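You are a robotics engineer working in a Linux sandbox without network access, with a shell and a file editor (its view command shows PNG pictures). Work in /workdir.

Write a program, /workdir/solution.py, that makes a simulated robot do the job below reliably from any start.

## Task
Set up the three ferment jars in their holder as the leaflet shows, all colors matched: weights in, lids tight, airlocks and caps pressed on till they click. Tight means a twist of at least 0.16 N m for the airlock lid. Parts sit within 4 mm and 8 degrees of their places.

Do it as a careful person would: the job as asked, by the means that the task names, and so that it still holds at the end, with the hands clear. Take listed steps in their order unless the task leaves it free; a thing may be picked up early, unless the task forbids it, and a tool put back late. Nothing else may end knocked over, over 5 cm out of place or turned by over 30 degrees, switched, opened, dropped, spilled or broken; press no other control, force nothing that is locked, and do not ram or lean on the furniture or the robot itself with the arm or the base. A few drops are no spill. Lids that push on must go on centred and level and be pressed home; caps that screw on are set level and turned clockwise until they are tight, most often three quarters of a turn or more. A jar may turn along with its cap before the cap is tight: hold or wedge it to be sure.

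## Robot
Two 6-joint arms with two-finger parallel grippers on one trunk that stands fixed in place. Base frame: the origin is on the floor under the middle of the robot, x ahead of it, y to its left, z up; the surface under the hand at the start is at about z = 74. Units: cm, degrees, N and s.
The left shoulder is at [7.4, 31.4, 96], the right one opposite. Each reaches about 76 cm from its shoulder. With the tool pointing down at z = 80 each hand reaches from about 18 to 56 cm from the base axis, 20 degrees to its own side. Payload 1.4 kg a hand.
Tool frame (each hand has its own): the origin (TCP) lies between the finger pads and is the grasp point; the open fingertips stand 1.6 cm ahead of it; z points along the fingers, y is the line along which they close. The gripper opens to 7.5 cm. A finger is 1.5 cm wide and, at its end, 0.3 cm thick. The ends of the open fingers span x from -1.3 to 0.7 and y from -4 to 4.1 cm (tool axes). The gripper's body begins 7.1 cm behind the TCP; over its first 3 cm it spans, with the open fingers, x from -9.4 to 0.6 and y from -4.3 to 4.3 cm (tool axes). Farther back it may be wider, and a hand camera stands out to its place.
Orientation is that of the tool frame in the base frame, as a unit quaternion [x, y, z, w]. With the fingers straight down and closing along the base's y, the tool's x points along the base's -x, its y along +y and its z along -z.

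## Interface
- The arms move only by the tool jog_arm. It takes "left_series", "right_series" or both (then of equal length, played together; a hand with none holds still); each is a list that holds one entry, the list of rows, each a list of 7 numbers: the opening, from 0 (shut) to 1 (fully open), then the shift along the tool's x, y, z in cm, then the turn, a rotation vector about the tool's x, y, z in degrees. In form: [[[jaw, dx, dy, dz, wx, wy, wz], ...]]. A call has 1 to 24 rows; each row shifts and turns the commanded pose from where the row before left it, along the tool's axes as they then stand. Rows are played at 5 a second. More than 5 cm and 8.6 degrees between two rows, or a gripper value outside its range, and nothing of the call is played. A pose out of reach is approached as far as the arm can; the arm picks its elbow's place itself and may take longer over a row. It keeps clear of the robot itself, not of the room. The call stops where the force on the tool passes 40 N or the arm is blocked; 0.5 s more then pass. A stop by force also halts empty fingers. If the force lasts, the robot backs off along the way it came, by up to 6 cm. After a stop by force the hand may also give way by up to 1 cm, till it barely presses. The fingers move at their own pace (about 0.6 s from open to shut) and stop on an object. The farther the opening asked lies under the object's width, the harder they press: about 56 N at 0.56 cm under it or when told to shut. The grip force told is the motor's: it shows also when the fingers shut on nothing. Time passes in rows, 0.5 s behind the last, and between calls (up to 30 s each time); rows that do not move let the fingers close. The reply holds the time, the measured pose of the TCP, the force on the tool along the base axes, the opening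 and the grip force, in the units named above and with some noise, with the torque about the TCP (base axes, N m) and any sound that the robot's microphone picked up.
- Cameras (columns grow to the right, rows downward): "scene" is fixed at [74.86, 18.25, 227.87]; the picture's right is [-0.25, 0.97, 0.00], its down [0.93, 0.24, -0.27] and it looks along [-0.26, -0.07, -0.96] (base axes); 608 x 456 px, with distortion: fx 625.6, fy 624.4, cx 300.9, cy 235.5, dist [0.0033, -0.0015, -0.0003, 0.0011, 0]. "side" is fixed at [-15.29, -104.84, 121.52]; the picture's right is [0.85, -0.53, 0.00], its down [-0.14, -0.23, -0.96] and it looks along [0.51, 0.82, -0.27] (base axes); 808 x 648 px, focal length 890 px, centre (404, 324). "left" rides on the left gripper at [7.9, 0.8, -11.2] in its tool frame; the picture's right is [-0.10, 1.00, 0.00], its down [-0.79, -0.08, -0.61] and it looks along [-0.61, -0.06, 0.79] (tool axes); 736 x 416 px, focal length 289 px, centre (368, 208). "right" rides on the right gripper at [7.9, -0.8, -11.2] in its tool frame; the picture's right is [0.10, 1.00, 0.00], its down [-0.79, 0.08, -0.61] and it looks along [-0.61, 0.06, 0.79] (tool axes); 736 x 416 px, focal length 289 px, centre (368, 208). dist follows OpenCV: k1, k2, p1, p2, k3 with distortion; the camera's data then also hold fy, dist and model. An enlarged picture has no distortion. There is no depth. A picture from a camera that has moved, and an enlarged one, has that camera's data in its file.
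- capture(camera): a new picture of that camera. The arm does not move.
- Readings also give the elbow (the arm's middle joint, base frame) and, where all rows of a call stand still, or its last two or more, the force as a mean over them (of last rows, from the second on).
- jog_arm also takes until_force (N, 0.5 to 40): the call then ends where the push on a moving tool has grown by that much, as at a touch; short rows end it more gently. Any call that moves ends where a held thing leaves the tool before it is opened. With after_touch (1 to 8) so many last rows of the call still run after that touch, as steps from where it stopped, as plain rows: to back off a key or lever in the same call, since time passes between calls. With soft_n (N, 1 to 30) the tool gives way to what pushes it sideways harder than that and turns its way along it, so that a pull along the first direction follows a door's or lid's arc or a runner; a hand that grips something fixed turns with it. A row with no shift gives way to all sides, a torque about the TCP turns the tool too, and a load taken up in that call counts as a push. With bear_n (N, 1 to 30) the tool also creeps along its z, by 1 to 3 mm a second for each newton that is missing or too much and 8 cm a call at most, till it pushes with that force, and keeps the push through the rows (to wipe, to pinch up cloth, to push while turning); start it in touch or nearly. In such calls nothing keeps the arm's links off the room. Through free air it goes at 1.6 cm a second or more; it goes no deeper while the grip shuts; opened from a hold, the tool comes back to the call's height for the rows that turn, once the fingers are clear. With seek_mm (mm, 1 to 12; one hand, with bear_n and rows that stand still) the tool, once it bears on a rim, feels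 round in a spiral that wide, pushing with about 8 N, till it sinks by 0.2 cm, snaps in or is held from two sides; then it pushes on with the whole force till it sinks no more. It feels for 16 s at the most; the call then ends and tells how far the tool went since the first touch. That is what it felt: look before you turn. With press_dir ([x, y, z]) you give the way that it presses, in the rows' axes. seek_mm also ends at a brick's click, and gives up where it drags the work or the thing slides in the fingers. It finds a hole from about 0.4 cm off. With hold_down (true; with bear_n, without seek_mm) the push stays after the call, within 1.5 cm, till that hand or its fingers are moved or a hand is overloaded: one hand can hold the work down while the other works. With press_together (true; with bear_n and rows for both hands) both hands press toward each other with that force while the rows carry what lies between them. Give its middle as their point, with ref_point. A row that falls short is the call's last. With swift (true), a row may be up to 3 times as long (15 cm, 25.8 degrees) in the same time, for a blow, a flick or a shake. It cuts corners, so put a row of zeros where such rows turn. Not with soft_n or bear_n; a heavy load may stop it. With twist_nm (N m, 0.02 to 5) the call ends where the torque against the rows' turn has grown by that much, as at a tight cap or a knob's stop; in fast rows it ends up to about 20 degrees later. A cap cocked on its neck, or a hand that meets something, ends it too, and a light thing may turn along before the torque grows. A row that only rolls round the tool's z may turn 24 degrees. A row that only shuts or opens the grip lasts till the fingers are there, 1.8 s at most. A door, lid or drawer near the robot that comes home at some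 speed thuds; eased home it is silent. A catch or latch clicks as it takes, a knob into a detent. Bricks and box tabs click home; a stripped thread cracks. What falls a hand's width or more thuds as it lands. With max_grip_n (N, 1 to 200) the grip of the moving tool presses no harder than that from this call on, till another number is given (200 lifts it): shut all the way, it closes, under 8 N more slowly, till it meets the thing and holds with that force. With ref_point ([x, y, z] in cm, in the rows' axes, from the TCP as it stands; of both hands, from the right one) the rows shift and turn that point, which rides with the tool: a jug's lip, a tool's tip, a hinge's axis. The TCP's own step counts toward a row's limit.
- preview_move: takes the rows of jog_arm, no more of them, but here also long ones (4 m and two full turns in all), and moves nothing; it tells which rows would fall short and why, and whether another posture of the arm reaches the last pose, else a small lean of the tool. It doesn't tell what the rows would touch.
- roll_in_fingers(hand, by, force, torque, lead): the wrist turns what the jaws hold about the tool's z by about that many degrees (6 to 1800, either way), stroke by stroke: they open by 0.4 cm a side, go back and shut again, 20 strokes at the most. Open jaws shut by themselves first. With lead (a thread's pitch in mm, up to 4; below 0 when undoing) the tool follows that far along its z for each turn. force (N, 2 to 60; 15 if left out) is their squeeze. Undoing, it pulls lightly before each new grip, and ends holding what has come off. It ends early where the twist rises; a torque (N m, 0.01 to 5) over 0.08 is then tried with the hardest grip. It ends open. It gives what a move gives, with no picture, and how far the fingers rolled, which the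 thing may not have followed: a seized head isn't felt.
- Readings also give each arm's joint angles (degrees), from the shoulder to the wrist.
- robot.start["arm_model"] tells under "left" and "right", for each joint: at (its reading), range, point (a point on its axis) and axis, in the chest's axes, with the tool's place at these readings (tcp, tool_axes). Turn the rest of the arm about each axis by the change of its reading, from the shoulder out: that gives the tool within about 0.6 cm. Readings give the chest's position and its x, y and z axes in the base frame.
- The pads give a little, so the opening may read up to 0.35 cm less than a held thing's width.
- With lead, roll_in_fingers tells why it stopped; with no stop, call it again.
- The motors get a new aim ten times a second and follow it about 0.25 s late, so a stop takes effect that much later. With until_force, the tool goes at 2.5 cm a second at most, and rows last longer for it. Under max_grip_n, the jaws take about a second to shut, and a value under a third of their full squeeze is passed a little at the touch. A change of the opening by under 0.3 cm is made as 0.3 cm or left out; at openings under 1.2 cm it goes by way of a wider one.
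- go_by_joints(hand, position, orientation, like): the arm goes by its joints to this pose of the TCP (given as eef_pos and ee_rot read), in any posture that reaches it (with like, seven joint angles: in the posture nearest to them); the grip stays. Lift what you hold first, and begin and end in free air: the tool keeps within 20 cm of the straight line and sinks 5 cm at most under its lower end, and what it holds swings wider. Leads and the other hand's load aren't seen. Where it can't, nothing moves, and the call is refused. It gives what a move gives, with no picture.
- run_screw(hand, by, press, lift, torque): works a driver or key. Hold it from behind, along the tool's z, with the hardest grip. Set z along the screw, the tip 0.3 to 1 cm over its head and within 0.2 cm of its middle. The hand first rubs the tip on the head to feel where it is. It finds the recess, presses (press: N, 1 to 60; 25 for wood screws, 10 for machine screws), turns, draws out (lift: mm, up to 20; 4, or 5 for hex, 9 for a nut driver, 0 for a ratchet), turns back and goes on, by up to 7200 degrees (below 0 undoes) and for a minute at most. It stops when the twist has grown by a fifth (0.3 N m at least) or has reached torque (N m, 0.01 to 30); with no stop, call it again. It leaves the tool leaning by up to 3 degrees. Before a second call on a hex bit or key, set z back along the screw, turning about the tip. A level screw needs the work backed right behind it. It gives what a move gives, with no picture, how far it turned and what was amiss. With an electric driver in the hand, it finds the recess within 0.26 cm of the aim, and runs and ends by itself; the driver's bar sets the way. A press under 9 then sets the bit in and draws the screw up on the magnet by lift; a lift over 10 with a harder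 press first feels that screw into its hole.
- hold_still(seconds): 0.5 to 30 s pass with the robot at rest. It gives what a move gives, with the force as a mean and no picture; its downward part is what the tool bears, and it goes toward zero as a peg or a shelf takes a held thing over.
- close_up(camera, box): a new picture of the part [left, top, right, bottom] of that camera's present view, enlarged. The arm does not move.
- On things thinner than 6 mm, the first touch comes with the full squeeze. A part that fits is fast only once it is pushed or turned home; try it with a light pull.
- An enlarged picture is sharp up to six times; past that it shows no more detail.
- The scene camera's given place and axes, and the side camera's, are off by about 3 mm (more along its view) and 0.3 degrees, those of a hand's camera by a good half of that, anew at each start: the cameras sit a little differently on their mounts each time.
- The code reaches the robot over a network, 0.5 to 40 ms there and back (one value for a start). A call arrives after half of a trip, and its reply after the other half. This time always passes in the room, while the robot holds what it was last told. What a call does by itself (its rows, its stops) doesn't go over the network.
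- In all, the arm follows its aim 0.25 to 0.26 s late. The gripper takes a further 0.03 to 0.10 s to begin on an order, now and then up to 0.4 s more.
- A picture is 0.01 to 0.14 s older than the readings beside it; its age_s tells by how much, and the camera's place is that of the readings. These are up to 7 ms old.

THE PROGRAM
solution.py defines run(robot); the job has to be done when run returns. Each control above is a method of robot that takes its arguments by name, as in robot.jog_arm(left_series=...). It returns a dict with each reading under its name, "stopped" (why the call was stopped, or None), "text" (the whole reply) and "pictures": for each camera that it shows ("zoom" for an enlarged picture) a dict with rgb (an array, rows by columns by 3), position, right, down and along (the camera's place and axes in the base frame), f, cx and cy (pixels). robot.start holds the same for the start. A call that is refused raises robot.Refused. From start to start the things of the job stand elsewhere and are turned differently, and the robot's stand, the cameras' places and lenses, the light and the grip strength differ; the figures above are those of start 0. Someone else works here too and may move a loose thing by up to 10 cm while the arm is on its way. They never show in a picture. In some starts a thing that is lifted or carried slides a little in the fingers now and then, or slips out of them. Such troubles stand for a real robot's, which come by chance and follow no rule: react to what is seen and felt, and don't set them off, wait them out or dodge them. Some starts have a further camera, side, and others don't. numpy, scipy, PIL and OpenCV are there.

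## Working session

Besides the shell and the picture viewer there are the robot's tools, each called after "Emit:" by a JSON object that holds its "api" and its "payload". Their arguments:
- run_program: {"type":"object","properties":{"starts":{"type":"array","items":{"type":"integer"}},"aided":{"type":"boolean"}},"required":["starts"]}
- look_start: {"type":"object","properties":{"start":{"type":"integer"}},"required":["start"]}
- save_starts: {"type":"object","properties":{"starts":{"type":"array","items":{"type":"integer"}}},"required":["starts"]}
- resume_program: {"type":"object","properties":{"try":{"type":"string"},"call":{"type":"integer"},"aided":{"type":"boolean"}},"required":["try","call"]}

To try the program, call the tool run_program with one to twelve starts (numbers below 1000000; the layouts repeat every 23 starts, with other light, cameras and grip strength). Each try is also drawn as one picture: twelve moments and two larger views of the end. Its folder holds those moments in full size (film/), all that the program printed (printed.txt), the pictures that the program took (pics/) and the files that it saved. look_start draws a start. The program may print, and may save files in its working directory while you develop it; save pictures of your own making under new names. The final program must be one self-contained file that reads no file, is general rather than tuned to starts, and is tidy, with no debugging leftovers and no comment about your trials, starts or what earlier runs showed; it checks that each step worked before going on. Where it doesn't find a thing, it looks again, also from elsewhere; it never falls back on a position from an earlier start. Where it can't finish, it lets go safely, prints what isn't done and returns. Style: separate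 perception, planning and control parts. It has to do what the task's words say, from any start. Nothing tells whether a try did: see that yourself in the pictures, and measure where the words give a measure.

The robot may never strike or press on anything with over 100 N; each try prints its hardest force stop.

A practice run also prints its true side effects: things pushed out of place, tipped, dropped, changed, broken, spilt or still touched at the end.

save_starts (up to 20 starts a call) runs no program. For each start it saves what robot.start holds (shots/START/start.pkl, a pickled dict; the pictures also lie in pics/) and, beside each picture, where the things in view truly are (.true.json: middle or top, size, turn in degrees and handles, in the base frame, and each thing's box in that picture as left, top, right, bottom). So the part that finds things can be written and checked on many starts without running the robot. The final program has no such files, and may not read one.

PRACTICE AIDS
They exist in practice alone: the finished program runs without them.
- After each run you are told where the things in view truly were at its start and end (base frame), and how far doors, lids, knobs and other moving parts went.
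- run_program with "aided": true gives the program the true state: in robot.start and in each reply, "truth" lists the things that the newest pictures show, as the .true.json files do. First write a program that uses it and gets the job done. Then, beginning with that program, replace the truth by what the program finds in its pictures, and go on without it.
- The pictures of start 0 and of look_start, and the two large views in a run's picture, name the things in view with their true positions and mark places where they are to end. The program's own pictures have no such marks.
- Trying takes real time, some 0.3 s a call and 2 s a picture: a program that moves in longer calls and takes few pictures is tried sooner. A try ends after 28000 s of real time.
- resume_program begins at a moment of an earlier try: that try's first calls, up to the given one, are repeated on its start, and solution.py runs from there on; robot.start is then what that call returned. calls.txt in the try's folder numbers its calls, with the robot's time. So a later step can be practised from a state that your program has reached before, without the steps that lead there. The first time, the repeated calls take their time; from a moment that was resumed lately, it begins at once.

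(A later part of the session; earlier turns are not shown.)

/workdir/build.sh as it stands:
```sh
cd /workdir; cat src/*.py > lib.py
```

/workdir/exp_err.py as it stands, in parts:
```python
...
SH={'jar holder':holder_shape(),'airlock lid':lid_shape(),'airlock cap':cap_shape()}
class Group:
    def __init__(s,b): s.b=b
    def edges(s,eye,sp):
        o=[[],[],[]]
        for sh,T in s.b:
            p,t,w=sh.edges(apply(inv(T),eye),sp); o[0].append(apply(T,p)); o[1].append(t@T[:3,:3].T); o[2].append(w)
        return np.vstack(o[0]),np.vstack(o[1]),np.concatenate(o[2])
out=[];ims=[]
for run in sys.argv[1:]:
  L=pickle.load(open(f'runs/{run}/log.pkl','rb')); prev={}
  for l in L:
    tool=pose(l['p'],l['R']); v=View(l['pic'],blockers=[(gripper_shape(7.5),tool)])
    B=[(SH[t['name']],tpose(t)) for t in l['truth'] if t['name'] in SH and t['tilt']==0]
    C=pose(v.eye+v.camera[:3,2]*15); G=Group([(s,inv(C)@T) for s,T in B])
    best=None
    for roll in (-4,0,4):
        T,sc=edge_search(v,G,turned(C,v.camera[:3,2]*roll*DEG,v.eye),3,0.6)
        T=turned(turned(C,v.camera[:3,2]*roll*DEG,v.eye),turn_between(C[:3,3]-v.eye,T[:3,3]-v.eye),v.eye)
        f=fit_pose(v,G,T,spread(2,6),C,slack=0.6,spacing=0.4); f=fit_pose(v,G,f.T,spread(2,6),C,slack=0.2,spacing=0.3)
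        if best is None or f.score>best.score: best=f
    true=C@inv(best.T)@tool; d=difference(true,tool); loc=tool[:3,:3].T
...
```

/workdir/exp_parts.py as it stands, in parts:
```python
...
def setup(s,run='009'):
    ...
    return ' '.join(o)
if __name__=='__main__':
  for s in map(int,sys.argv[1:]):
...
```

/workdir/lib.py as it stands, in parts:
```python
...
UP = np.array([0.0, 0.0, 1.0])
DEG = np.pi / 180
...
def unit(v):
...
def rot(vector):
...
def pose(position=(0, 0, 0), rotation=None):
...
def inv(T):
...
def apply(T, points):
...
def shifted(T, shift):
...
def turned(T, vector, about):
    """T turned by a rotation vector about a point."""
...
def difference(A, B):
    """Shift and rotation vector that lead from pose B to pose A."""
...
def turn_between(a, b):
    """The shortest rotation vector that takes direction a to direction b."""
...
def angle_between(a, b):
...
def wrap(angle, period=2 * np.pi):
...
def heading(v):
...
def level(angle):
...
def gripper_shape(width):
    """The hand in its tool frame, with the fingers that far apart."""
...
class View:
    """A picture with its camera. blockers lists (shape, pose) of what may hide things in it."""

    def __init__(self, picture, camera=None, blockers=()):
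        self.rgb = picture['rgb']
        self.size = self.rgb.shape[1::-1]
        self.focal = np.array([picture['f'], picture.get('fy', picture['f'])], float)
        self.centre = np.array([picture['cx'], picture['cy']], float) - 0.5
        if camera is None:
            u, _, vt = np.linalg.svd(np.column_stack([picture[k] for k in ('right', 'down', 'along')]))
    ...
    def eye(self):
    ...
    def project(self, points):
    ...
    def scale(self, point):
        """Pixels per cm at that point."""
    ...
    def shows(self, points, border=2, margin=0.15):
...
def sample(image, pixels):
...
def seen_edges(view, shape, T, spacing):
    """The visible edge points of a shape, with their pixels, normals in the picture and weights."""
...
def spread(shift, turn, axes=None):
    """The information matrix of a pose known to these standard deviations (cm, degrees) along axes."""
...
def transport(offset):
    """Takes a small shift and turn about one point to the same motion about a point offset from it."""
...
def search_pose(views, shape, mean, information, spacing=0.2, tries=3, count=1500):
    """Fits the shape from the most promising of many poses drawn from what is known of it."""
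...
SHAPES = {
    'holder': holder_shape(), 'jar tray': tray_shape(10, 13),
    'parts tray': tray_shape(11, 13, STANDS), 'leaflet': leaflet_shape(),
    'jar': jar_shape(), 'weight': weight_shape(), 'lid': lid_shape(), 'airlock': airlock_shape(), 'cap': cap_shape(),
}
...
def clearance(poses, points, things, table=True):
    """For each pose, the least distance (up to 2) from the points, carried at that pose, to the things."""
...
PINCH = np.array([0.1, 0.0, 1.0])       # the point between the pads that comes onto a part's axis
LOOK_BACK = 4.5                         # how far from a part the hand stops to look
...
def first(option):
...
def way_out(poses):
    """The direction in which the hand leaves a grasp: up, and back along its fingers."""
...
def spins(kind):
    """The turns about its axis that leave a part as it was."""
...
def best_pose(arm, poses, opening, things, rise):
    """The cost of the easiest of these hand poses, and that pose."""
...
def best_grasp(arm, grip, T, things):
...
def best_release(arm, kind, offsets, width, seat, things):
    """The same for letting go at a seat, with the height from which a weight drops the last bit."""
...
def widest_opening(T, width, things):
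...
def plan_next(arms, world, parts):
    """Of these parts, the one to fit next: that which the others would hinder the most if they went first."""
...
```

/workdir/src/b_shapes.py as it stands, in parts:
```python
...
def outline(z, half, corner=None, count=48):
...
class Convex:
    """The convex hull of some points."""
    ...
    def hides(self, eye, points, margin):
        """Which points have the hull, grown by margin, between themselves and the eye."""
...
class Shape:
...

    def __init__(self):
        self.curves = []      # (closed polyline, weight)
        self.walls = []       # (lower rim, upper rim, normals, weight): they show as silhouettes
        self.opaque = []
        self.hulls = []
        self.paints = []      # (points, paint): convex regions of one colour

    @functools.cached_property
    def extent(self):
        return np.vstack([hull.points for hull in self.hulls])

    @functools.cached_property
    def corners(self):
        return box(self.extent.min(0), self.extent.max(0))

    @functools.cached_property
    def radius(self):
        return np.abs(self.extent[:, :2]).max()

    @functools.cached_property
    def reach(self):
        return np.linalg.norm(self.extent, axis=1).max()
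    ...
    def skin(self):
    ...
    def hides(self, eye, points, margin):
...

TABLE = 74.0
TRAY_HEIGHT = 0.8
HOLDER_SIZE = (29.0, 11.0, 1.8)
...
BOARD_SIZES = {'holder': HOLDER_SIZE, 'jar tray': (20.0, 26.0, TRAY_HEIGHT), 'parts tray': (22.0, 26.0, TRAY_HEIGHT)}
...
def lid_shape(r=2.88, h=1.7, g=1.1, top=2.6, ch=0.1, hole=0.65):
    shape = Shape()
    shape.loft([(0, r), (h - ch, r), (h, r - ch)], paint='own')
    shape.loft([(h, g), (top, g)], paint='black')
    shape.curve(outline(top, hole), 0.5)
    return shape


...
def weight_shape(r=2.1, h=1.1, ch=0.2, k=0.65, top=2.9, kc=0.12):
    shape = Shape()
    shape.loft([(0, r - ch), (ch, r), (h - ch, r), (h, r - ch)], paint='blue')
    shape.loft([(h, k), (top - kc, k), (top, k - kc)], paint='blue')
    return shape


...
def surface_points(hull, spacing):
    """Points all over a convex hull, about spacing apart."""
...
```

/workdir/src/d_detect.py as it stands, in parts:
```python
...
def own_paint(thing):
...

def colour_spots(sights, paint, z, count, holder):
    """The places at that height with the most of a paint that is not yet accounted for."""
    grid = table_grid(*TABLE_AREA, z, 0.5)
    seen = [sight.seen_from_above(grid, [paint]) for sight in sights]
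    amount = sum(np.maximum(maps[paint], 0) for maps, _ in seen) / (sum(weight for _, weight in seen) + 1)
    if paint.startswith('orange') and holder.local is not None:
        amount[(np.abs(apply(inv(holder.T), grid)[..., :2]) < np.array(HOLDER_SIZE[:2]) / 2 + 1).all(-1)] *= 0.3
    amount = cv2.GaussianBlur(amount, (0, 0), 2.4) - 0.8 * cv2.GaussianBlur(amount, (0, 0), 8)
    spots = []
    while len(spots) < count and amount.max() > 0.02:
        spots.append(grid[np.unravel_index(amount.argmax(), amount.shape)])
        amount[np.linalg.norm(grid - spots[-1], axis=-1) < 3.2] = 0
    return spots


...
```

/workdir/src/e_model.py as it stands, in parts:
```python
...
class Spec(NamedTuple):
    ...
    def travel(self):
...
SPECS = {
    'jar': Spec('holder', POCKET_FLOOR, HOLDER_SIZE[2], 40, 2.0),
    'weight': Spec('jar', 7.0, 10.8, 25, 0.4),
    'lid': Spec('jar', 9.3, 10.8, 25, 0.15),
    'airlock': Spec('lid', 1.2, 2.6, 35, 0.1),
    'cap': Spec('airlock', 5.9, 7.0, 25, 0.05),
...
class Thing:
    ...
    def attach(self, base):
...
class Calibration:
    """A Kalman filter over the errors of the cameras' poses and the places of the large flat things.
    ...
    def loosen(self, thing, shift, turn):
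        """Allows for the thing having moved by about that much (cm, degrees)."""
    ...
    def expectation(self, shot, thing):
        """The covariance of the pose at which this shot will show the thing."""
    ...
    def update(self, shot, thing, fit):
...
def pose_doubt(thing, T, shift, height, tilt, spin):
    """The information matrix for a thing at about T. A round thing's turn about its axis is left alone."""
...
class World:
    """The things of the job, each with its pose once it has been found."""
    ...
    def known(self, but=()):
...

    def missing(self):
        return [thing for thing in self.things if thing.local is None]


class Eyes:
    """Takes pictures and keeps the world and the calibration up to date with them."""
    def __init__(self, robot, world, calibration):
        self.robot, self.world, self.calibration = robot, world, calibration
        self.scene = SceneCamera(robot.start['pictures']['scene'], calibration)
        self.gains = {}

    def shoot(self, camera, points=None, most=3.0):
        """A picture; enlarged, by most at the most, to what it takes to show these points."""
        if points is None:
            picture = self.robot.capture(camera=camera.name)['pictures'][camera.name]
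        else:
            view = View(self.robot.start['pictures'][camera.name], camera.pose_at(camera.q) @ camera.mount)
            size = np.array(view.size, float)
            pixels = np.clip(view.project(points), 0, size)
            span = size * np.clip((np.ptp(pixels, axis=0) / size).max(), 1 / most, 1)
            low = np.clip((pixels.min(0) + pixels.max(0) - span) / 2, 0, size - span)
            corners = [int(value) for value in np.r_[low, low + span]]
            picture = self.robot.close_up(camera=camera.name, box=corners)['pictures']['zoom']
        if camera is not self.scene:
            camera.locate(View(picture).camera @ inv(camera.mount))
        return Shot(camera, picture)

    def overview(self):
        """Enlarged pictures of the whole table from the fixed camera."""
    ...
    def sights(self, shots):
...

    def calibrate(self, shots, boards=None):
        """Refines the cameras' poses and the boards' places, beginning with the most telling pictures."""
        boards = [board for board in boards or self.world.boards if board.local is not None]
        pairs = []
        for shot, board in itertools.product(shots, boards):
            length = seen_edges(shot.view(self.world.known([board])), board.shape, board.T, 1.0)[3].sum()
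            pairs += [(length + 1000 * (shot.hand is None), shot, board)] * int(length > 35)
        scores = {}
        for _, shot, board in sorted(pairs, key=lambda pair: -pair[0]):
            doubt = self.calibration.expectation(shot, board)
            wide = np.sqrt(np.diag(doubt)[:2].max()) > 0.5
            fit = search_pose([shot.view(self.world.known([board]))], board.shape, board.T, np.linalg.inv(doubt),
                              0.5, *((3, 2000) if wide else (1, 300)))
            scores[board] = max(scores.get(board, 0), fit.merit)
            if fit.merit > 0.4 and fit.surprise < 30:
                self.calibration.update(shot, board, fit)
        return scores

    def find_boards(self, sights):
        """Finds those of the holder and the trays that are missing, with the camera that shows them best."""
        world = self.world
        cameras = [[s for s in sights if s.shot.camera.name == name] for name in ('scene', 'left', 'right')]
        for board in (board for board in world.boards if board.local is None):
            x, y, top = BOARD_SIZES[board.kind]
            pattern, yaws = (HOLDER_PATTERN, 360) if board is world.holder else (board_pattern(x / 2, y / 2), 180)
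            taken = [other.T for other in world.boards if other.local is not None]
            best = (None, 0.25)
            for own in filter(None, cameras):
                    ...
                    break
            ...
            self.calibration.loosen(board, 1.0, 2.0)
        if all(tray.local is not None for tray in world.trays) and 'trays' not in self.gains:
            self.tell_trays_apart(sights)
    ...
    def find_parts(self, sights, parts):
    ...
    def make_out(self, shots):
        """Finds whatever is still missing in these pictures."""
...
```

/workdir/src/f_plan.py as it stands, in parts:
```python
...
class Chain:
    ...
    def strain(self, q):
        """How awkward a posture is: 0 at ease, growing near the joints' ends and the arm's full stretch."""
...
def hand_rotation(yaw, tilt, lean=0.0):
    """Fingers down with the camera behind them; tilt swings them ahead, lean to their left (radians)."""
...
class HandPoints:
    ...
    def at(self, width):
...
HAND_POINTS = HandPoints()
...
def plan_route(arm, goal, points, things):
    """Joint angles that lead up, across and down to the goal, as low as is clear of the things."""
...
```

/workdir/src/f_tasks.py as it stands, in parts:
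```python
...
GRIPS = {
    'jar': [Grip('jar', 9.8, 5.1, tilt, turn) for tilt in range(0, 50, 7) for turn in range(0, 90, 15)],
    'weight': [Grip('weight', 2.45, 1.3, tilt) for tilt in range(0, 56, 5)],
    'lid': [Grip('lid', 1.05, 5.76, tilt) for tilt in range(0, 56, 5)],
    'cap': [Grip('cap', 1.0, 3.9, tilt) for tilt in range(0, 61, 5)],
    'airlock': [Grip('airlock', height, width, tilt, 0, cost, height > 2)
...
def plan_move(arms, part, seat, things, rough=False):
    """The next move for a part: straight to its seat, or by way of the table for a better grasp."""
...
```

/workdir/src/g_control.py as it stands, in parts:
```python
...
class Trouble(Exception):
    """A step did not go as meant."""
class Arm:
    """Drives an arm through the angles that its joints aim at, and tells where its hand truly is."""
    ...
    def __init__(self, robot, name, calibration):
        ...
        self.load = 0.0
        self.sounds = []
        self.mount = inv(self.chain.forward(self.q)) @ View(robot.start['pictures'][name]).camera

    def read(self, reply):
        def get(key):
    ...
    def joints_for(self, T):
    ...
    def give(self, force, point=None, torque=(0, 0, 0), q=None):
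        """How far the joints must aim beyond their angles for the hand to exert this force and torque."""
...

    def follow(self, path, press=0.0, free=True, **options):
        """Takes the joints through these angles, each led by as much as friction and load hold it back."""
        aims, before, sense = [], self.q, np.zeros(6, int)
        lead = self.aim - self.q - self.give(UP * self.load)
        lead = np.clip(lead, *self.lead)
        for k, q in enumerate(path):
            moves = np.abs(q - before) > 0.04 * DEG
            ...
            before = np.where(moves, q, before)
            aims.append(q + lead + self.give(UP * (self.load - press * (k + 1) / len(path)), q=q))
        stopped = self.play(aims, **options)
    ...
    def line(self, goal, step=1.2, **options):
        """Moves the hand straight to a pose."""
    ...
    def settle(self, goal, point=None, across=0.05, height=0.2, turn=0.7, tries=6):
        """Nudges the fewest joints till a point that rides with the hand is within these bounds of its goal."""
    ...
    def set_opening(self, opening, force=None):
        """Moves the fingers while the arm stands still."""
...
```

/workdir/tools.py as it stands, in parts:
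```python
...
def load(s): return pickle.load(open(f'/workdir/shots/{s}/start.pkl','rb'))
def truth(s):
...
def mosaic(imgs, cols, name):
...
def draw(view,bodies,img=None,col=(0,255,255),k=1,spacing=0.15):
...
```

```bash
cd /workdir && python3 - <<'E'
p='src/b_shapes.py'; s=open(p).read()
s=s.replace('''    @functools.cached_property
    def covers(self):''','''    @functools.cached_property
    def coat(self):
        """Points on the surfaces that bear the thing's own colour."""
        return np.vstack([surface_points(Convex(points), 0.6) for points, paint in self.paints if paint == 'own'])

    @functools.cached_property
    def covers(self):''')
s=s.replace("paint='blue'","paint='own'")
s=s.replace('''TABLE = 74.0
''','''class Group:
    """Things that are fixed to each other, as one shape in the frame of the first."""

    def __init__(self, things):
        self.members = [(thing.shape, inv(things[0].T) @ thing.T) for thing in things]

    def edges(self, eye, spacing):
        found = []
        for shape, T in self.members:
            points, tangents, weights = shape.edges(apply(inv(T), eye), spacing)
            points, seen = apply(T, points), np.ones(len(points), bool)
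            for other, O in self.members:
                if O is not T:
                    seen &= ~other.hides(apply(inv(O), eye), apply(inv(O), points), 0.03)
            found.append((points[seen], tangents[seen] @ T[:3, :3].T, weights[seen]))
        return [np.concatenate(column) for column in zip(*found)]


TABLE = 74.0
''')
open(p,'w').write(s)

p='src/d_detect.py'; s=open(p).read()
s=s.replace('''def colour_spots(''','''def colour_share(sight, thing, others):
    """How much of the thing's colour shows where it is thought to be; None if that place can't be seen."""
    view = sight.shot.view(others)
    facing = thing.shape.coat[~thing.shape.hides(apply(inv(thing.T), view.eye), thing.shape.coat, -0.05)]
    points = apply(thing.T, facing)
    seen = view.shows(points, 6, 0.6)
    if seen.sum() < max(12, 0.6 * len(points)) or view.scale(thing.T[:3, 3]) < 6:
        return None
    size = int(0.7 * view.scale(thing.T[:3, 3])) | 1
    paint = cv2.dilate(cv2.blur(sight.paints[own_paint(thing)], (3, 3)), np.ones((size, size)))
    return sample(paint, view.project(points[seen])[None]).mean()


def colour_spots(''')
open(p,'w').write(s)

p='src/e_model.py'; s=open(p).read()
s=s.replace('''    def missing(self):
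''','''    def fixed_to(self, thing):
        return [thing] + [other for other in self.known() if other.base is thing]

    def missing(self):
''')
s=s.replace('''        self.gains = {}
''','''        self.lenses, self.gains = robot.start['pictures'], {}
''').replace("View(self.robot.start['pictures'][camera.name],","View(self.lenses[camera.name],")
a=s.index("    def calibrate("); b=s.index("    def find_boards")
s=s[:a]+'''    def calibrate(self, shots):
        """Refines the cameras' poses and the boards' places, beginning with the most telling pictures."""
        world, pairs, merits = self.world, [], {}
        for shot, board in itertools.product(shots, (board for board in world.boards if board.local is not None)):
            shape, others = Group(world.fixed_to(board)), world.known(world.fixed_to(board))
            length = seen_edges(shot.view(others), shape, board.T, 1.0)[3].sum()
            pairs += [(length + 1000 * (shot.hand is None), shot, board, shape, others)] * int(length > 35)
        for _, shot, board, shape, others in sorted(pairs, key=lambda pair: -pair[0]):
            doubt = self.calibration.expectation(shot, board)
            wide = np.sqrt(np.diag(doubt)[:2].max()) > 0.5
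            fit = search_pose([shot.view(others)], shape, board.T, np.linalg.inv(doubt), 0.5, *((3, 2000) if wide else (1, 300)))
            merits[board] = max(merits.get(board, 0), fit.merit)
            if fit.merit > 0.35 and fit.surprise < 30:
                self.calibration.update(shot, board, fit)
        return merits

'''+s[b:]
s=s.replace('''        world = self.world
        cameras = [[s''','''        world = self.world
        trays_lost = any(tray.local is None for tray in world.trays)
        cameras = [[s''').replace("if all(tray.local is not None for tray in world.trays) and 'trays' not in self.gains:","if trays_lost and all(tray.local is not None for tray in world.trays):")
s+='''
    def watch(self, arm):
        """Looks round with a hand: refines the calibration, and looks anew for what has left its place."""
        world, shot = self.world, self.shoot(arm)
        for board in world.boards:
            self.calibration.loosen(board, 0.08, 0.3)
        self.calibrate([shot])
        sight, = self.sights([shot])
        loose = [thing for thing in world.known() if thing.kind in SPECS and thing.base is None]
        shares = {part: colour_share(sight, part, world.known([part])) for part in loose}
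        for part, share in shares.items():
            if share is not None and share < 0.2:
                part.T = None
        self.find_parts([sight], [part for part in loose if part.local is None])
        return shot

    def measure(self, shots, thing, information):
        """Fits a thing, with whatever is fixed to it, near where it is thought to be."""
        group = self.world.fixed_to(thing)
        views = [shot.view(self.world.known(group)) for shot in shots]
        shape, spacing = (Group(group), 0.3) if thing.kind in BOARD_SIZES else (thing.shape, 0.15)
        return search_pose(views, shape, thing.T, information, spacing, 2, 800)

    def inspect(self, arm, part, shift=0.4, tilt=4):
        """Measures a part that the hand is about to take or has just let go."""
        shot = self.shoot(arm, apply(part.T, 1.15 * part.shape.corners - (0, 0, 0.3)), 3)
        return self.measure([shot], part, pose_doubt(part, part.T, shift, 0.25, tilt, 8))

    def measure_held(self, shot, arm, part, slide):
        """Measures how a part sits between the fingers, where it may have slid by about that much."""
        T = arm.T
        information = spread((slide, 0.15, slide), (1.5, 15 * slide, 2.0), T[:3, :3])
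        if part.kind != 'jar':
            information[3:, 3:] += np.outer(part.T[:3, 2], part.T[:3, 2]) / (0.5 * DEG) ** 2
        lever = transport(apply(T, PINCH) - part.T[:3, 3])
        return self.measure([shot], part, lever.T @ information @ lever)
'''
open(p,'w').write(s)

p='src/g_control.py'; s=open(p).read()
s=s.replace('''    def follow(self, path, press=0.0, free=True, **options):
        """Takes the joints through these angles, each led by as much as friction and load hold it back."""
''','''    def follow(self, path, load=None, free=True, **options):
        """Takes the joints through these angles, each led by as much as friction and load hold it back.

        load is the weight that the hand is to bear by the end; below zero, it presses down.
        """
        loads = np.linspace(self.load, self.load if load is None else load, len(path) + 1)[1:]
''')
s=s.replace("for k, q in enumerate(path):","for q, self.load in zip(path, loads):")
s=s.replace("self.give(UP * (self.load - press * (k + 1) / len(path)), q=q))","self.give(UP * self.load, q=q))")
s=s.replace('''        self.sounds = []
''','''        self.held = None
''')
open(p,'w').write(s)
E
cat > src/h_skills.py <<'E'


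# ======================================================================================
# Control: the skills of a hand
# ======================================================================================

SEARCH = ((0, 0), (0.17, 0), (-0.17, 0), (0, 0.17), (0, -0.17), (0.35, 0), (-0.35, 0))      # away, to the left


def hand_for(arm, seat):
    """The hand's pose that brings the held part to a seat with the least turn."""
    part = arm.held
    R = rot(turn_between(part.T[:3, 2], seat[:3, 2])) @ part.T[:3, :3]
    if part.kind == 'jar':
        R = rot(seat[:3, 2] * wrap(heading(seat[:3, 0]) - heading(R[:, 0]), np.pi / 2)) @ R
    return pose(seat[:3, 3], R) @ inv(part.local)


class Skills:
    """Takes, carries and fits parts, and raises Trouble where a step's check fails."""

    def __init__(self, arms, world, eyes):
        self.arms, self.world, self.eyes = arms, world, eyes

    def go(self, arm, goal):
        """Takes a hand, with what it holds, to a pose by a clear route."""
        points = HAND_POINTS.at(max(arm.width, arm.opening))
        if arm.held:
            points = np.vstack([points, apply(arm.held.local, arm.held.shape.skin[::5])])
        route = plan_route(arm, goal, points, self.world.known([arm.held]))
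        if route is None:
            raise Trouble(f'the {arm.name} arm has no clear route')
        arm.travel(route)

    def park(self, arm):
        goal = polar_pose(arm, 48, 27, 99, 0)
        if np.linalg.norm(goal[:3, 3] - arm.T[:3, 3]) > 4:
            self.go(arm, goal)

    def make_room_for(self, arm):
        for other in self.arms:
            if other is not arm:
                self.park(other)

    def check_hold(self, arm):
        if arm.width < arm.grip.width - 0.7:
            raise Trouble(f'the {arm.held} has left the hand')

    # ---- taking and letting go

    def pick(self, arm, part, grip):
        things = self.world.known([part])
        goal = best_grasp(arm, grip, part.T, things)[1]
        arm.opening = widest_opening(goal, grip.width, things)
        self.go(arm, shifted(goal, LOOK_BACK * way_out(goal)))
        thought = apply(part.T, part.shape.middle)
        self.eyes.watch(arm)
        if part.local is None or np.linalg.norm(apply(part.T, part.shape.middle) - thought) > 1.5:
            raise Trouble(f'the {part} has moved')
        fit = self.eyes.inspect(arm, part)
        if fit.score < 0.2:
            part.T = None
            raise Trouble(f'the {part} is not where it was')
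        part.T = fit.T
        things = self.world.known([part])
        poses = part.T @ grip.offsets
        near = [np.linalg.norm(difference(T, goal)[3:]) < 25 * DEG for T in poses]
        goal = best_pose(arm, poses[near], grip.width + 1.2, things, 2.5)[1]
        if goal is None:
            raise Trouble(f'the {part} needs another grasp')
        arm.opening = widest_opening(goal, grip.width, things)
        for back in (2.2, 0):
            stop = shifted(goal, back * way_out(goal))
            arm.line(stop, 0.9)
            arm.settle(stop, apply(stop, PINCH), 0.12, 0.15 + 0.1 * back, 1.0, 2)
        arm.set_opening(0, SPECS[part.kind].squeeze)
        if abs(arm.width - grip.width) > 0.55:
            raise Trouble(f'the fingers closed to {arm.width:.1f} cm on the {part}')
        part.base, part.T = None, arm.T @ inv(goal) @ part.T
        part.attach(arm)
        arm.held, arm.grip = part, grip
        arm.follow([arm.q], SPECS[part.kind].weight, False)
        arm.line(shifted(arm.T, 2.3 * UP), 0.8)
        self.check_hold(arm)

    def release(self, arm):
        """Opens the fingers where they are and draws the hand back."""
        part = arm.held
        arm.follow([arm.q] * 2, 0.0, False)
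        if part:
            part.attach(None)
            arm.held = None
        arm.set_opening(min(arm.width + 1.1, arm.OPEN))
        for back in (LOOK_BACK, 3.0, 1.5):
            stop = shifted(arm.T, back * way_out(arm.T))
            if np.isfinite(arm.strain(stop)):
                return arm.line(stop, 1.0)

    def lower(self, arm, goal):
        """Lowers the held part till it rests. Gives how far above the goal that is."""
        arm.line(shifted(goal, -0.5 * UP), 0.45, free=False)
        arm.follow([arm.q], -1.5, False)
        return arm.T[2, 3] - goal[2, 3]

    def remeasure(self, arm, shot, slide):
        fit = self.eyes.measure_held(shot, arm, arm.held, slide)
        if fit.score < 0.3:
            fit = max(fit, self.eyes.measure_held(shot, arm, arm.held, 0.8), key=lambda fit: fit.merit)
        arm.held.T = fit.T

    def set_down(self, arm, spot):
        part = arm.held
        offsets = spins(part.kind) @ inv(part.local)
        goal = best_pose(arm, spot @ offsets, arm.grip.width + 1.2, self.world.known([part]), 2.5)[1]
        if goal is None:
            raise Trouble(f'the {part} cannot be set down there')
        self.go(arm, shifted(goal, 1.5 * UP))
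        self.check_hold(arm)
        self.remeasure(arm, self.eyes.watch(arm), 0.3)
        self.lower(arm, hand_for(arm, spot))
        self.release(arm)

    # ---- fitting

    def line_up(self, arm, slide):
        """Measures the held part and the thing below it in one picture. Gives the part's seat."""
        part, below = arm.held, self.world.below(arm.held)
        self.check_hold(arm)
        if part.kind == 'jar':
            shot, doubt = self.eyes.watch(arm), spread(0.2, 0.4)
        else:
            mouth = outline(SPECS[part.kind].entry - 1.5, below.shape.radius + 0.4, count=8)
            shot = self.eyes.shoot(arm, np.vstack([apply(part.T, part.shape.extent), apply(below.T, mouth)]), 4)
            doubt = pose_doubt(below, below.T, 0.15, 0.12, 1.5 if part.kind == 'cap' else 0.6, 1)
        self.remeasure(arm, shot, slide)
        return self.world.seat(part, self.eyes.measure([shot], below, doubt).T)

    def insert(self, arm):
        """Brings the held part over its seat and lowers it in, trying nearby if it comes to rest on the rim."""
        part, spec = arm.held, SPECS[arm.held.kind]
        offsets = spins(part.kind) @ inv(part.local)
        _, goal, drop = best_release(arm, part.kind, offsets, arm.grip.width, self.world.seat(part), self.world.known([part]))
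        if goal is None:
            raise Trouble(f'the {part} cannot be fitted as it is held')
        self.go(arm, shifted(goal, (spec.travel + 1.5 - drop) * UP))
        if part.kind != 'jar':
            self.eyes.watch(arm)
        seat = self.line_up(arm, 0.3)
        away = unit((seat[:3, 3] - arm.T[:3, 3] + apply(arm.T, PINCH) - apply(arm.T, arm.mount[:3, 3])) * (1, 1, 0))
        for ahead, aside in SEARCH:
            arm.line(shifted(hand_for(arm, seat), (spec.travel + 0.5) * UP), 0.6, load=spec.weight)
            seat = self.line_up(arm, 0.12)
            goal = shifted(hand_for(arm, seat), ahead * away + aside * np.cross(UP, away))
            arm.settle(shifted(goal, (spec.travel + 0.45) * UP), part.T[:3, 3], 0.05, 0.22, 0.8, 5)
            height = self.lower(arm, shifted(goal, drop * UP)) + drop
            if height < spec.travel - 0.35:
                return seat
        raise Trouble(f'the {part} does not go in')
E
cat > src/i_job.py <<'E'


# ======================================================================================
# The job
# ======================================================================================

SURVEY = {'left': ((18, 37, 100, 20), (-8, 32, 97, 3), (-30, 38, 100, 20)),
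          'right': ((2, 37, 100, 20), (-12, 32, 97, 3), (-30, 38, 100, 20))}


class Job:
    def __init__(self, robot):
        self.world = World()
        calibration = Calibration(self.world.boards)
        self.eyes = Eyes(robot, self.world, calibration)
        self.arms = [Arm(robot, name, calibration) for name in ('left', 'right')]
        self.skills = Skills(self.arms, self.world, self.eyes)

    def survey(self):
        shots = []
        for arm in self.arms:
            arm.opening = 0.5
            arm.travel([arm.joints_for(polar_pose(arm, 48, 27, 99, 0))])
        shots += self.eyes.overview()
        for arm in self.arms:
            for place in SURVEY[arm.name]:
                arm.travel([arm.joints_for(polar_pose(arm, *place))])
                shots.append(self.eyes.shoot(arm))
            arm.travel([arm.joints_for(polar_pose(arm, 48, 27, 99, 0))])
        self.eyes.make_out(shots)
E
cat >> src/f_plan.py <<'E'


def polar_pose(arm, outward, reach, height, tilt):
    """A hand pose by its bearing from the shoulder (degrees towards the arm's own side), reach, height and tilt."""
    shoulder = arm.chain.points[0] * (1, 1, 0)
    bearing = np.sign(shoulder[1]) * outward * DEG
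    return pose(shoulder + reach * level(bearing) + height * UP, hand_rotation(bearing, tilt * DEG))
E
sh build.sh; python3 -c "import lib"; cat runs/009_start23/calls.txt | head -5; python3 -c "
import pickle
L=pickle.load(open('runs/009_start23/log.pkl','rb')); print(L['start']['text'][:1500]); print(L['start'].keys())"
```

```text
1 0.2 s close_up
2 0.2 s close_up
3 0.2 s close_up
4 2.4 s jog_arm
5 2.4 s capture
clock: 0.0
left_eef_pos: [31.08, 24.24, 103.05]
left_ee_rot: [0.0, 1.0, -0.003, 0.0]
left_ft_force: [0.1, -0.3, -0.3]
left_ft_torque: [-0.02, -0.01, 0.01]
left_width: 7.5
left_grip_force: 0.0
left_joint angles: [10.9, 7.1, 0.0, 85.4, 87.4, 89.7, 10.9]
left_elbow: [11.2, 28.99, 122.2]
right_eef_pos: [28.67, -42.53, 95.88]
right_ee_rot: [0.001, 1.0, -0.004, -0.001]
right_ft_force: [0.0, 0.8, 0.2]
right_ft_torque: [-0.02, 0.0, 0.02]
right_width: 7.5
right_grip_force: 0.0
right_joint angles: [-24.6, 5.8, 0.0, 103.4, 70.7, 90.5, -24.5]
right_elbow: [10.3, -31.9, 122.3]
chest position: [-0.02, -0.01, 96.01]
chest axes: [[1.0, 0.0, 0.0], [0.0, 1.0, 0.0], [0.0, 0.0, 1.0]]
dict_keys(['stopped', 'text', 'clock', 'left_eef_pos', 'left_ee_rot', 'left_ft_force', 'left_ft_torque', 'left_width', 'left_grip_force', 'left_joint angles', 'left_elbow', 'right_eef_pos', 'right_ee_rot', 'right_ft_force', 'right_ft_torque', 'right_width', 'right_grip_force', 'right_joint angles', 'right_elbow', 'chest position', 'chest axes', 'truth', 'pictures', 'arm_model'])
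```

```bash
cd /workdir && cat >> src/f_tasks.py <<'E'


def plan_stroke(arm, T, centre, opening, things):
    """How far (radians) the hand at T can turn about a lid's axis: back against the clock, and on with it."""
    limits = []
    for sense in (1, -1):
        poses = np.array([turned(T, sense * angle * DEG * UP, centre) for angle in range(0, 200, 5)])
        q = arm.joints_for(poses)
        free = (arm.chain.strain(q) < max(2.2, arm.chain.strain(q[0]) + 0.3)) & (np.abs(np.diff(q, axis=0, prepend=q[:1])).max(1) < 0.5)
        free &= clearance(poses, HAND_POINTS.at(opening), things) > 0.15
        limits.append(max(0, np.argmin(np.r_[free, False]) - 1) * 5 * DEG)
    return limits
E
sh build.sh; cat > exp_stroke.py <<'E'
from exp_parts import *
for s in map(int,sys.argv[1:]):
    w,eyes,shots,T=setup(s); arms=[shots[3].camera,shots[6].camera]
    for t,P in zip(w.things,pickle.load(open(f'tmp/world{s}.pkl','rb'))): t.T=P
    for k in ('jar','weight'):
        for p in w.parts[k]: p.T=w.seat(p)
    for p in w.parts['lid']:
        m=plan_move(arms,p,w.seat(p),w.known([p])); seat=w.seat(p); o=''
        for arm in arms:
            o+=' | %s r=%.0f:'%(arm.name[0],np.linalg.norm((seat[:3,3]-arm.chain.points[0])[:2]))
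            for g in GRIPS['lid'][::2]:
                c,H,_=best_release(arm,'lid',g.offsets,g.width,seat,w.known([p]))
                if H is not None: o+=' %d:%.0f'%(g.tilt,sum(plan_stroke(arm,H,seat[:3,3],7.3,w.known([p])))/DEG)
        print(s,m.arm.name[0],m.grip.tilt,o)
E
python3 exp_stroke.py 23 24 25 27 28 29 32 33
```

```text
23 r 20  | l r=33: 0:240 10:230 20:220 30:210 40:190 50:175 | r r=49: 0:45 10:230 20:200 30:185 40:175 50:170
23 l 25  | l r=38: 0:240 10:230 20:220 30:205 40:195 50:180 | r r=58: 30:75 40:110 50:125
23 l 45  | l r=45: 0:215 10:220 20:220 30:210 40:195 50:185 | r r=67: 50:50
24 r 45  | l r=34: 0:240 10:230 20:220 30:210 40:190 50:180 | r r=61: 40:75 50:105
24 l 40  | l r=44: 0:230 10:230 20:220 30:210 40:195 50:185 | r r=62: 40:75 50:100
24 r 50  | l r=53: 20:130 30:145 40:155 50:155 | r r=64: 40:40 50:85
25 r 20  | l r=44: 0:235 10:230 20:220 30:210 40:195 50:185 | r r=50: 0:45 10:230 20:195 30:180 40:170 50:165
25 r 40  | l r=50: 0:35 20:180 30:170 40:170 50:160 | r r=58: 30:70 40:110 50:120
25 r 55  | l r=58: 30:75 40:110 50:120 | r r=67: 50:45
27 r 40  | l r=39: 0:240 10:230 20:220 30:210 40:195 50:180 | r r=58: 30:80 40:110 50:125
27 l 40  | l r=49: 0:60 10:230 20:210 30:190 40:180 50:170 | r r=64: 40:40 50:85
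27 l 50  | l r=58: 30:75 40:115 50:125 | r r=70:
28 l 50  | l r=43: 0:225 10:220 20:215 30:210 40:195 50:185 | r r=72:
28 l 25  | l r=44: 0:220 10:230 20:220 30:210 40:200 50:180 | r r=65: 50:75
28 r 40  | l r=48: 0:80 10:225 20:220 30:200 40:185 50:175 | r r=58: 30:75 40:110 50:125
29 r 5  | l r=61: 40:80 50:105 | r r=74:
29 l 45  | l r=54: 20:100 30:140 40:145 50:150 | r r=65: 50:75
29 r 35  | l r=48: 0:75 10:225 20:220 30:195 40:185 50:175 | r r=55: 30:115 40:135 50:135
32 r 45  | l r=41: 0:235 10:235 20:225 30:205 40:195 50:185 | r r=61: 40:85 50:105
32 l 35  | l r=50: 0:45 10:230 20:200 30:185 40:175 50:165 | r r=69:
32 l 50  | l r=58: 30:75 40:105 50:125 | r r=77:
33 r 10  | l r=53: 20:125 30:145 40:150 50:155 | r r=41: 0:240 10:230 20:220 30:210 40:195 50:180
33 r 5  | l r=46: 0:220 10:225 20:220 30:210 40:190 50:180 | r r=46: 0:215 10:215 20:220 30:210 40:195 50:180
33 r 25  | l r=40: 0:230 10:225 20:220 30:210 40:195 50:180 | r r=52: 0:15 20:150 30:160 40:160 50:160
```

```bash
cd /workdir && cat > devkit.py <<'E'
"""Dev harness: logging of looks, checkpoints, truth."""
import sys, os, pickle, json, time, traceback
sys.path.insert(0,'/workdir')
import lib
from lib import *
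np.set_printoptions(precision=2,suppress=True,linewidth=200)
G=dict(robot=None,calls=0,truth={},n=0,clock=0.0,reply=None,all=[])
LOG=open('dev.txt','a',buffering=1) if os.path.basename(os.getcwd())[0].isdigit() else sys.stdout
def log(*a): print('[%d %.0fs]'%(G['calls'],G['clock']),*a,file=LOG)
class Proxy:
    def __getattr__(self,name):
        if name.startswith('__'): raise AttributeError(name)
        f=getattr(G['robot'],name)
        if not callable(f) or isinstance(f,type): return f
        def call(**k):
            r=f(**k); G['calls']+=1; G['clock']=r.get('clock',G['clock']); G['reply']=r
            if r.get('truth'): G['last']=r['truth']
            odd={x:v for x,v in r.items() if not x.startswith(('left_','right_','chest')) and x not in('text','clock','pictures','truth') and v}
            if odd: log('ODD',name,odd)
            if name=='jog_arm':
                extra=[l for l in r['text'].split('\n') if not l.startswith(('left_','right_','chest','clock'))]
                if extra and extra!=G.get('extra'): log('TEXT',extra)
                G['extra']=extra
            return r
        return call
def sname(sh):
    for k,v in SHAPES.items():
        if v is sh: return k
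    return float(2*np.abs(sh.hulls[0].points[:,1]).min())
_search=lib.search_pose
def search(views,shape,mean,information,*a,**k):
    fit=_search(views,shape,mean,information,*a,**k)
    caller=sys._getframe(1).f_code.co_name
    if caller=='measure' or (caller=='calibrate' and G.get('on')):
        tag=sys._getframe(2).f_code.co_name; G['n']+=1
        members=[(sname(s),T) for s,T in shape.members] if isinstance(shape,Group) else [(sname(shape),np.eye(4))]
        v=views[0]
        pickle.dump(dict(n=G['n'],call=G['calls'],tag=tag,png=cv2.imencode('.png',v.rgb)[1],focal=v.focal,centre=v.centre,camera=v.camera,blockers=[(sname(s),T) for s,T in v.blockers],
            members=members,mean=mean,information=information,T=fit.T,score=fit.score,truth=G.get('last')),open('looks.pkl','ab'))
        d=difference(fit.T,mean); mid=SHAPES[members[0][0]].middle
        log('   look',G['n'],tag,members[0][0],'score %.2f len %.0f surp %.1f'%(fit.score,fit.length,fit.surprise),apply(fit.T,mid)-apply(mean,mid),np.round(d[3:]/DEG,1))
    return fit
lib.search_pose=search
def traced(cls,name,show=None):
    f=getattr(cls,name)
    def g(self,*a,**k):
        r=f(self,*a,**k)
        log('  ',name,show(self,r,*a,**k) if show else r); return r
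    setattr(cls,name,g)
def checkpoint(job,name):
    pickle.dump((job,G['calls']),open(f'ck_{G["calls"]}.pkl','wb')); log('CHECKPOINT',name)
def begin(robot):
    G['robot']=robot
    if robot.start.get('clock',1)>0:
        import glob
        cfg=json.load(open('/workdir/resume.json')); s=os.getcwd().split('start')[-1]
        job,G['calls']=pickle.load(open(cfg[s],'rb')); G['on']=True
        return job,True
    return Job(Proxy()),False
E
cat > exp_run1.py <<'E'
from devkit import *
traced(Skills,'lower',lambda s,r,arm,goal:'h=%.2f lateral %s F %s'%(r,(arm.T[:2,3]-goal[:2,3]),arm.force))
traced(Arm,'set_opening',lambda s,r,o,force=None:'%.1f -> %.2f grip %s'%(o,s.width,s.reply[s.name+'_grip_force']))
traced(Arm,'settle',lambda s,r,goal,*a,**k:'%s %s %s'%(r,difference(s.T,goal)[:3],np.round(difference(s.T,goal)[3:]/DEG,1)))
def screw(job,arm,part,seat):
    sk=job.skills; things=job.world.known([part]); centre=seat[:3,3]; total=0; z0=part.T[2,3]-seat[2,3]
    arm.follow([arm.q]*2,-4,False)
    for stroke in range(8):
        T=arm.T; back,on=plan_stroke(arm,T,centre,7.3,things); log('stroke',back/DEG,on/DEG)
        done=0
        while done<on-0.01:
            step=min(25*DEG,on-done); n=int(step/(6*DEG))+1
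            path=arm.joints_for(np.array([turned(T,-UP*(done+step*(k+1)/n),centre) for k in range(n)]))
            arm.follow(path,free=False); done+=step; total+=step
            log('  turn %.0f h %.2f'%(total/DEG,part.T[2,3]-seat[2,3]),'lag',(path[-1]-arm.q)/DEG,'tq',arm.torque,'F',arm.force,'w %.2f'%arm.width)
            if abs(arm.torque[2])>0.45 or abs(path[-1][5]-arm.q[5])>1.4*DEG:
                arm.follow([arm.q],free=False); return
        arm.follow([arm.q]*2,0,False); part.attach(None); arm.set_opening(7.3)
        T=arm.T; n=int((back+on)/(7*DEG))+1
        arm.follow(arm.joints_for(np.array([turned(T,UP*(back+on)*(k+1)/n,centre) for k in range(n)])))
        arm.settle(turned(T,UP*(back+on),centre),apply(arm.T,PINCH),0.1,0.15,1,3)
        arm.set_opening(0,15); part.attach(arm); arm.follow([arm.q]*2,-4,False)
def press(job,arm,part,seat):
    for F in (4,7,10,13,16,20,24):
        arm.follow([arm.q]*3,-F,False)
        log('  press',F,'h',part.T[:3,3]-seat[:3,3],'F',arm.force,'w %.2f'%arm.width)
        if 'click' in arm.reply['text']: break
def run(robot):
    job,resumed=begin(robot); w=job.world; sk=job.skills
    if not resumed: job.survey(); G['on']=True
    log('missing',[str(t) for t in w.missing()])
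    for kind in w.KINDS:
        while todo:=[p for p in w.parts[kind] if not p.fitted]:
            checkpoint(job,kind)
            part=plan_next(job.arms,w,todo)
            for attempt in range(4):
                try:
                    m=plan_move(job.arms,part,w.seat(part),w.known([part])); arm=m.arm
                    log('MOVE',part,arm.name,'h',m.grip.height,'tilt',m.grip.tilt,'cost %.1f'%m.cost,None if m.spot is None else m.spot[:3,3])
                    sk.make_room_for(arm); sk.pick(arm,part,m.grip)
                    log('lifted F',arm.force,'lead',arm.lead.mean(0)/DEG)
                    if m.spot is not None: sk.set_down(arm,m.spot); part.T=job.eyes.inspect(arm,part).T; continue
                    seat=sk.insert(arm)
                    if kind=='lid': screw(job,arm,part,seat)
                    if kind in('airlock','cap'): press(job,arm,part,seat)
                    sk.release(arm)
                    job.eyes.watch(arm)
                    part.T=seat; fit=job.eyes.inspect(arm,part); log('AFTER',difference(fit.T,seat)[:3],angle_between(fit.T[:3,2],UP)/DEG)
                    part.T=w.seat(part); part.attach(w.holder); part.fitted=True
                    break
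                except Trouble as e:
                    log('TROUBLE',e); print('trouble',e)
                    if arm.held or part.local is None: return
                    sk.release(arm)
            else: return
    for arm in job.arms: sk.park(arm)
E
cat > solution.py <<'E'
import sys; sys.path.insert(0,'/workdir')
from exp_run1 import run
E
cat > showlook.py <<'E'
import sys; sys.path.insert(0,'/workdir')
from tools import *
from lib import *
np.set_printoptions(precision=2,suppress=True,linewidth=200)
def looks(run):
    import glob
    f=open(glob.glob(f'/workdir/runs/{run}/looks.pkl')[0],'rb'); out={}
    while True:
        try: r=pickle.load(f); out[r['n']]=r
        except (EOFError,pickle.UnpicklingError): return out
def shape_of(k): return SHAPES[k] if isinstance(k,str) else gripper_shape(k)
def view_of(r):
    v=View(dict(rgb=cv2.imdecode(r['png'],1),f=r['focal'][0],cx=r['centre'][0]+.5,cy=r['centre'][1]+.5),r['camera'],[(shape_of(k),T) for k,T in r['blockers']]); return v
def body_of(r):
    g=Group([]); g.members=[(SHAPES[k],T) for k,T in r['members']]; return g
def overlay(L,ns,raw=False):
    img=None
    for n,c in zip(ns,((0,255,255),(255,255,0),(255,0,255))):
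        r=L[n]; v=view_of(r); img=v.rgb.copy() if img is None else img
        if not raw: img=draw(v,[(body_of(r),r['T'])],img,c,spacing=max(0.06,3/v.scale(r['T'][:3,3])))
    cv2.putText(img,'%s %s'%(ns,r['tag']),(4,16),0,.5,(255,255,255),1); return img
if __name__=='__main__':
    L=looks(sys.argv[1]); ims=[overlay(L,[int(x) for x in a.rstrip('r').split('+')],a.endswith('r')) for a in sys.argv[2:]]
    mosaic(ims,2,'/workdir/tmp/a.png')
E
python3 -c "import exp_run1"
```

```text
(no output)
```

Emit:
{"api": "run_program", "payload": {"starts": [33,23], "aided": true}}

```text
start 33: the program ran to its end; ended at 183 s after 146 calls; force stops 0; side effects: fer jar carrot is still touched; picture: runs/010_start33/film.png
truly, at the start (base frame, cm): jar holder middle [41.7, 0.0, 74.9], turned 94.0 degrees; cabbage ferment jar middle [51.9, 31.4, 80.2], turned -10.0 degrees; pickling weight middle [40.5, 38.4, 76.2], turned 126.0 degrees; beet ferment jar middle [57.8, 19.2, 80.2], turned 168.0 degrees; pickling weight middle [38.8, 28.4, 76.2], turned 37.0 degrees; carrot ferment jar middle [60.5, 39.7, 80.0], turned -154.0 degrees; pickling weight middle [45.8, 19.1, 76.2], turned -9.0 degrees; airlock lid middle [45.2, -39.2, 76.1], turned 89.0 degrees; airlock middle [66.5, -25.1, 75.6], turned 174.0 degrees; airlock cap middle [39.3, -25.0, 75.5], turned -52.0 degrees; airlock lid middle [47.0, -23.7, 76.1], turned 78.0 degrees; airlock middle [65.5, -32.3, 75.6], turned 179.0 degrees; airlock cap middle [38.6, -40.2, 75.5], turned 0.0 degrees; airlock lid middle [51.7, -31.7, 76.1], turned 90.0 degrees; airlock middle [50.5, -40.4, 76.4], turned 178.0 degrees; airlock cap middle [58.8, -18.8, 75.3], turned 78.0 degrees
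truly, at the end (base frame, cm): jar holder middle [41.4, 0.1, 74.9], turned 96.0 degrees; cabbage ferment jar middle [41.2, -9.5, 79.8], turned -84.0 degrees; pickling weight middle [40.5, 38.4, 76.2], turned 126.0 degrees; beet ferment jar middle [40.2, -0.1, 79.8], turned -175.0 degrees; pickling weight middle [38.8, 28.4, 76.2], turned 37.0 degrees; carrot ferment jar middle [39.0, 9.9, 80.9], turned 104.0 degrees; pickling weight middle [45.8, 19.1, 76.2], turned -9.0 degrees; airlock lid middle [45.2, -39.2, 76.1], turned 89.0 degrees; airlock middle [66.5, -25.1, 75.6], turned 174.0 degrees; airlock cap middle [39.3, -25.0, 75.5], turned -52.0 degrees; airlock lid middle [47.0, -23.7, 76.1], turned 78.0 degrees; airlock middle [65.5, -32.3, 75.6], turned 179.0 degrees; airlock cap middle [38.6, -40.2, 75.5], turned 0.0 degrees; airlock lid middle [51.7, -31.7, 76.1], turned 90.0 degrees; airlock middle [50.5, -40.4, 76.4], turned 178.0 degrees; airlock cap middle [58.8, -18.8, 75.3], turned 78.0 degrees
trouble the orange jar does not go in

start 23: the program ran to its end; ended at 321 s after 237 calls; force stops 0; side effects: fer jar carrot is still touched; picture: runs/010_start23/film.png
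truly, at the start (base frame, cm): jar holder middle [42.8, 14.9, 74.9], turned 30.0 degrees; cabbage ferment jar middle [56.2, 45.2, 80.2], turned -157.0 degrees; pickling weight middle [46.1, 58.3, 76.0], turned -155.0 degrees; beet ferment jar middle [54.5, 35.5, 80.2], turned -90.0 degrees; pickling weight middle [41.3, 48.4, 76.2], turned 179.0 degrees; carrot ferment jar middle [54.5, 53.5, 80.2], turned -90.0 degrees; pickling weight middle [47.0, 35.2, 76.2], turned 109.0 degrees; airlock lid middle [49.0, -25.5, 76.1], turned 90.0 degrees; airlock middle [67.2, -11.1, 75.6], turned 177.0 degrees; airlock cap middle [39.0, -13.8, 75.5], turned 175.0 degrees; airlock lid middle [48.2, -5.2, 76.1], turned 9.0 degrees; airlock middle [41.3, -21.5, 76.4], turned 164.0 degrees; airlock cap middle [42.5, -27.5, 75.5], turned -3.0 degrees; airlock lid middle [49.0, -16.5, 76.1], turned 90.0 degrees; airlock middle [57.0, -25.5, 78.7], turned 90.0 degrees; airlock cap middle [39.3, -5.4, 75.5], turned 1.0 degrees
truly, at the end (base frame, cm): jar holder middle [42.9, 14.8, 74.9], turned 30.0 degrees; cabbage ferment jar middle [33.9, 11.1, 79.8], turned -150.0 degrees; pickling weight middle [50.7, 20.5, 83.4], turned 115.0 degrees; beet ferment jar middle [42.3, 16.0, 79.8], turned -60.0 degrees; pickling weight middle [34.0, 11.1, 83.4], turned -130.0 degrees; carrot ferment jar middle [50.6, 20.6, 79.8], turned -61.0 degrees; pickling weight middle [42.4, 16.0, 83.4], turned 138.0 degrees; airlock lid middle [49.0, -25.5, 76.1], turned 90.0 degrees; airlock middle [67.2, -11.1, 75.6], turned 177.0 degrees; airlock cap middle [39.0, -13.8, 75.5], turned 175.0 degrees; airlock lid middle [48.2, -5.2, 76.1], turned 9.0 degrees; airlock middle [41.3, -21.5, 76.4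], turned 164.0 degrees; airlock cap middle [42.5, -27.5, 75.5], turned -3.0 degrees; airlock lid middle [50.6, 20.6, 85.2], turned -61.0 degrees; airlock middle [57.0, -25.5, 78.7], turned 90.0 degrees; airlock cap middle [39.3, -5.4, 75.5], turned 1.0 degrees
trouble the left arm was stopped (stopped in row 5 (left hand): the held thing left the tool; the commanded pose is now the measured one)
```

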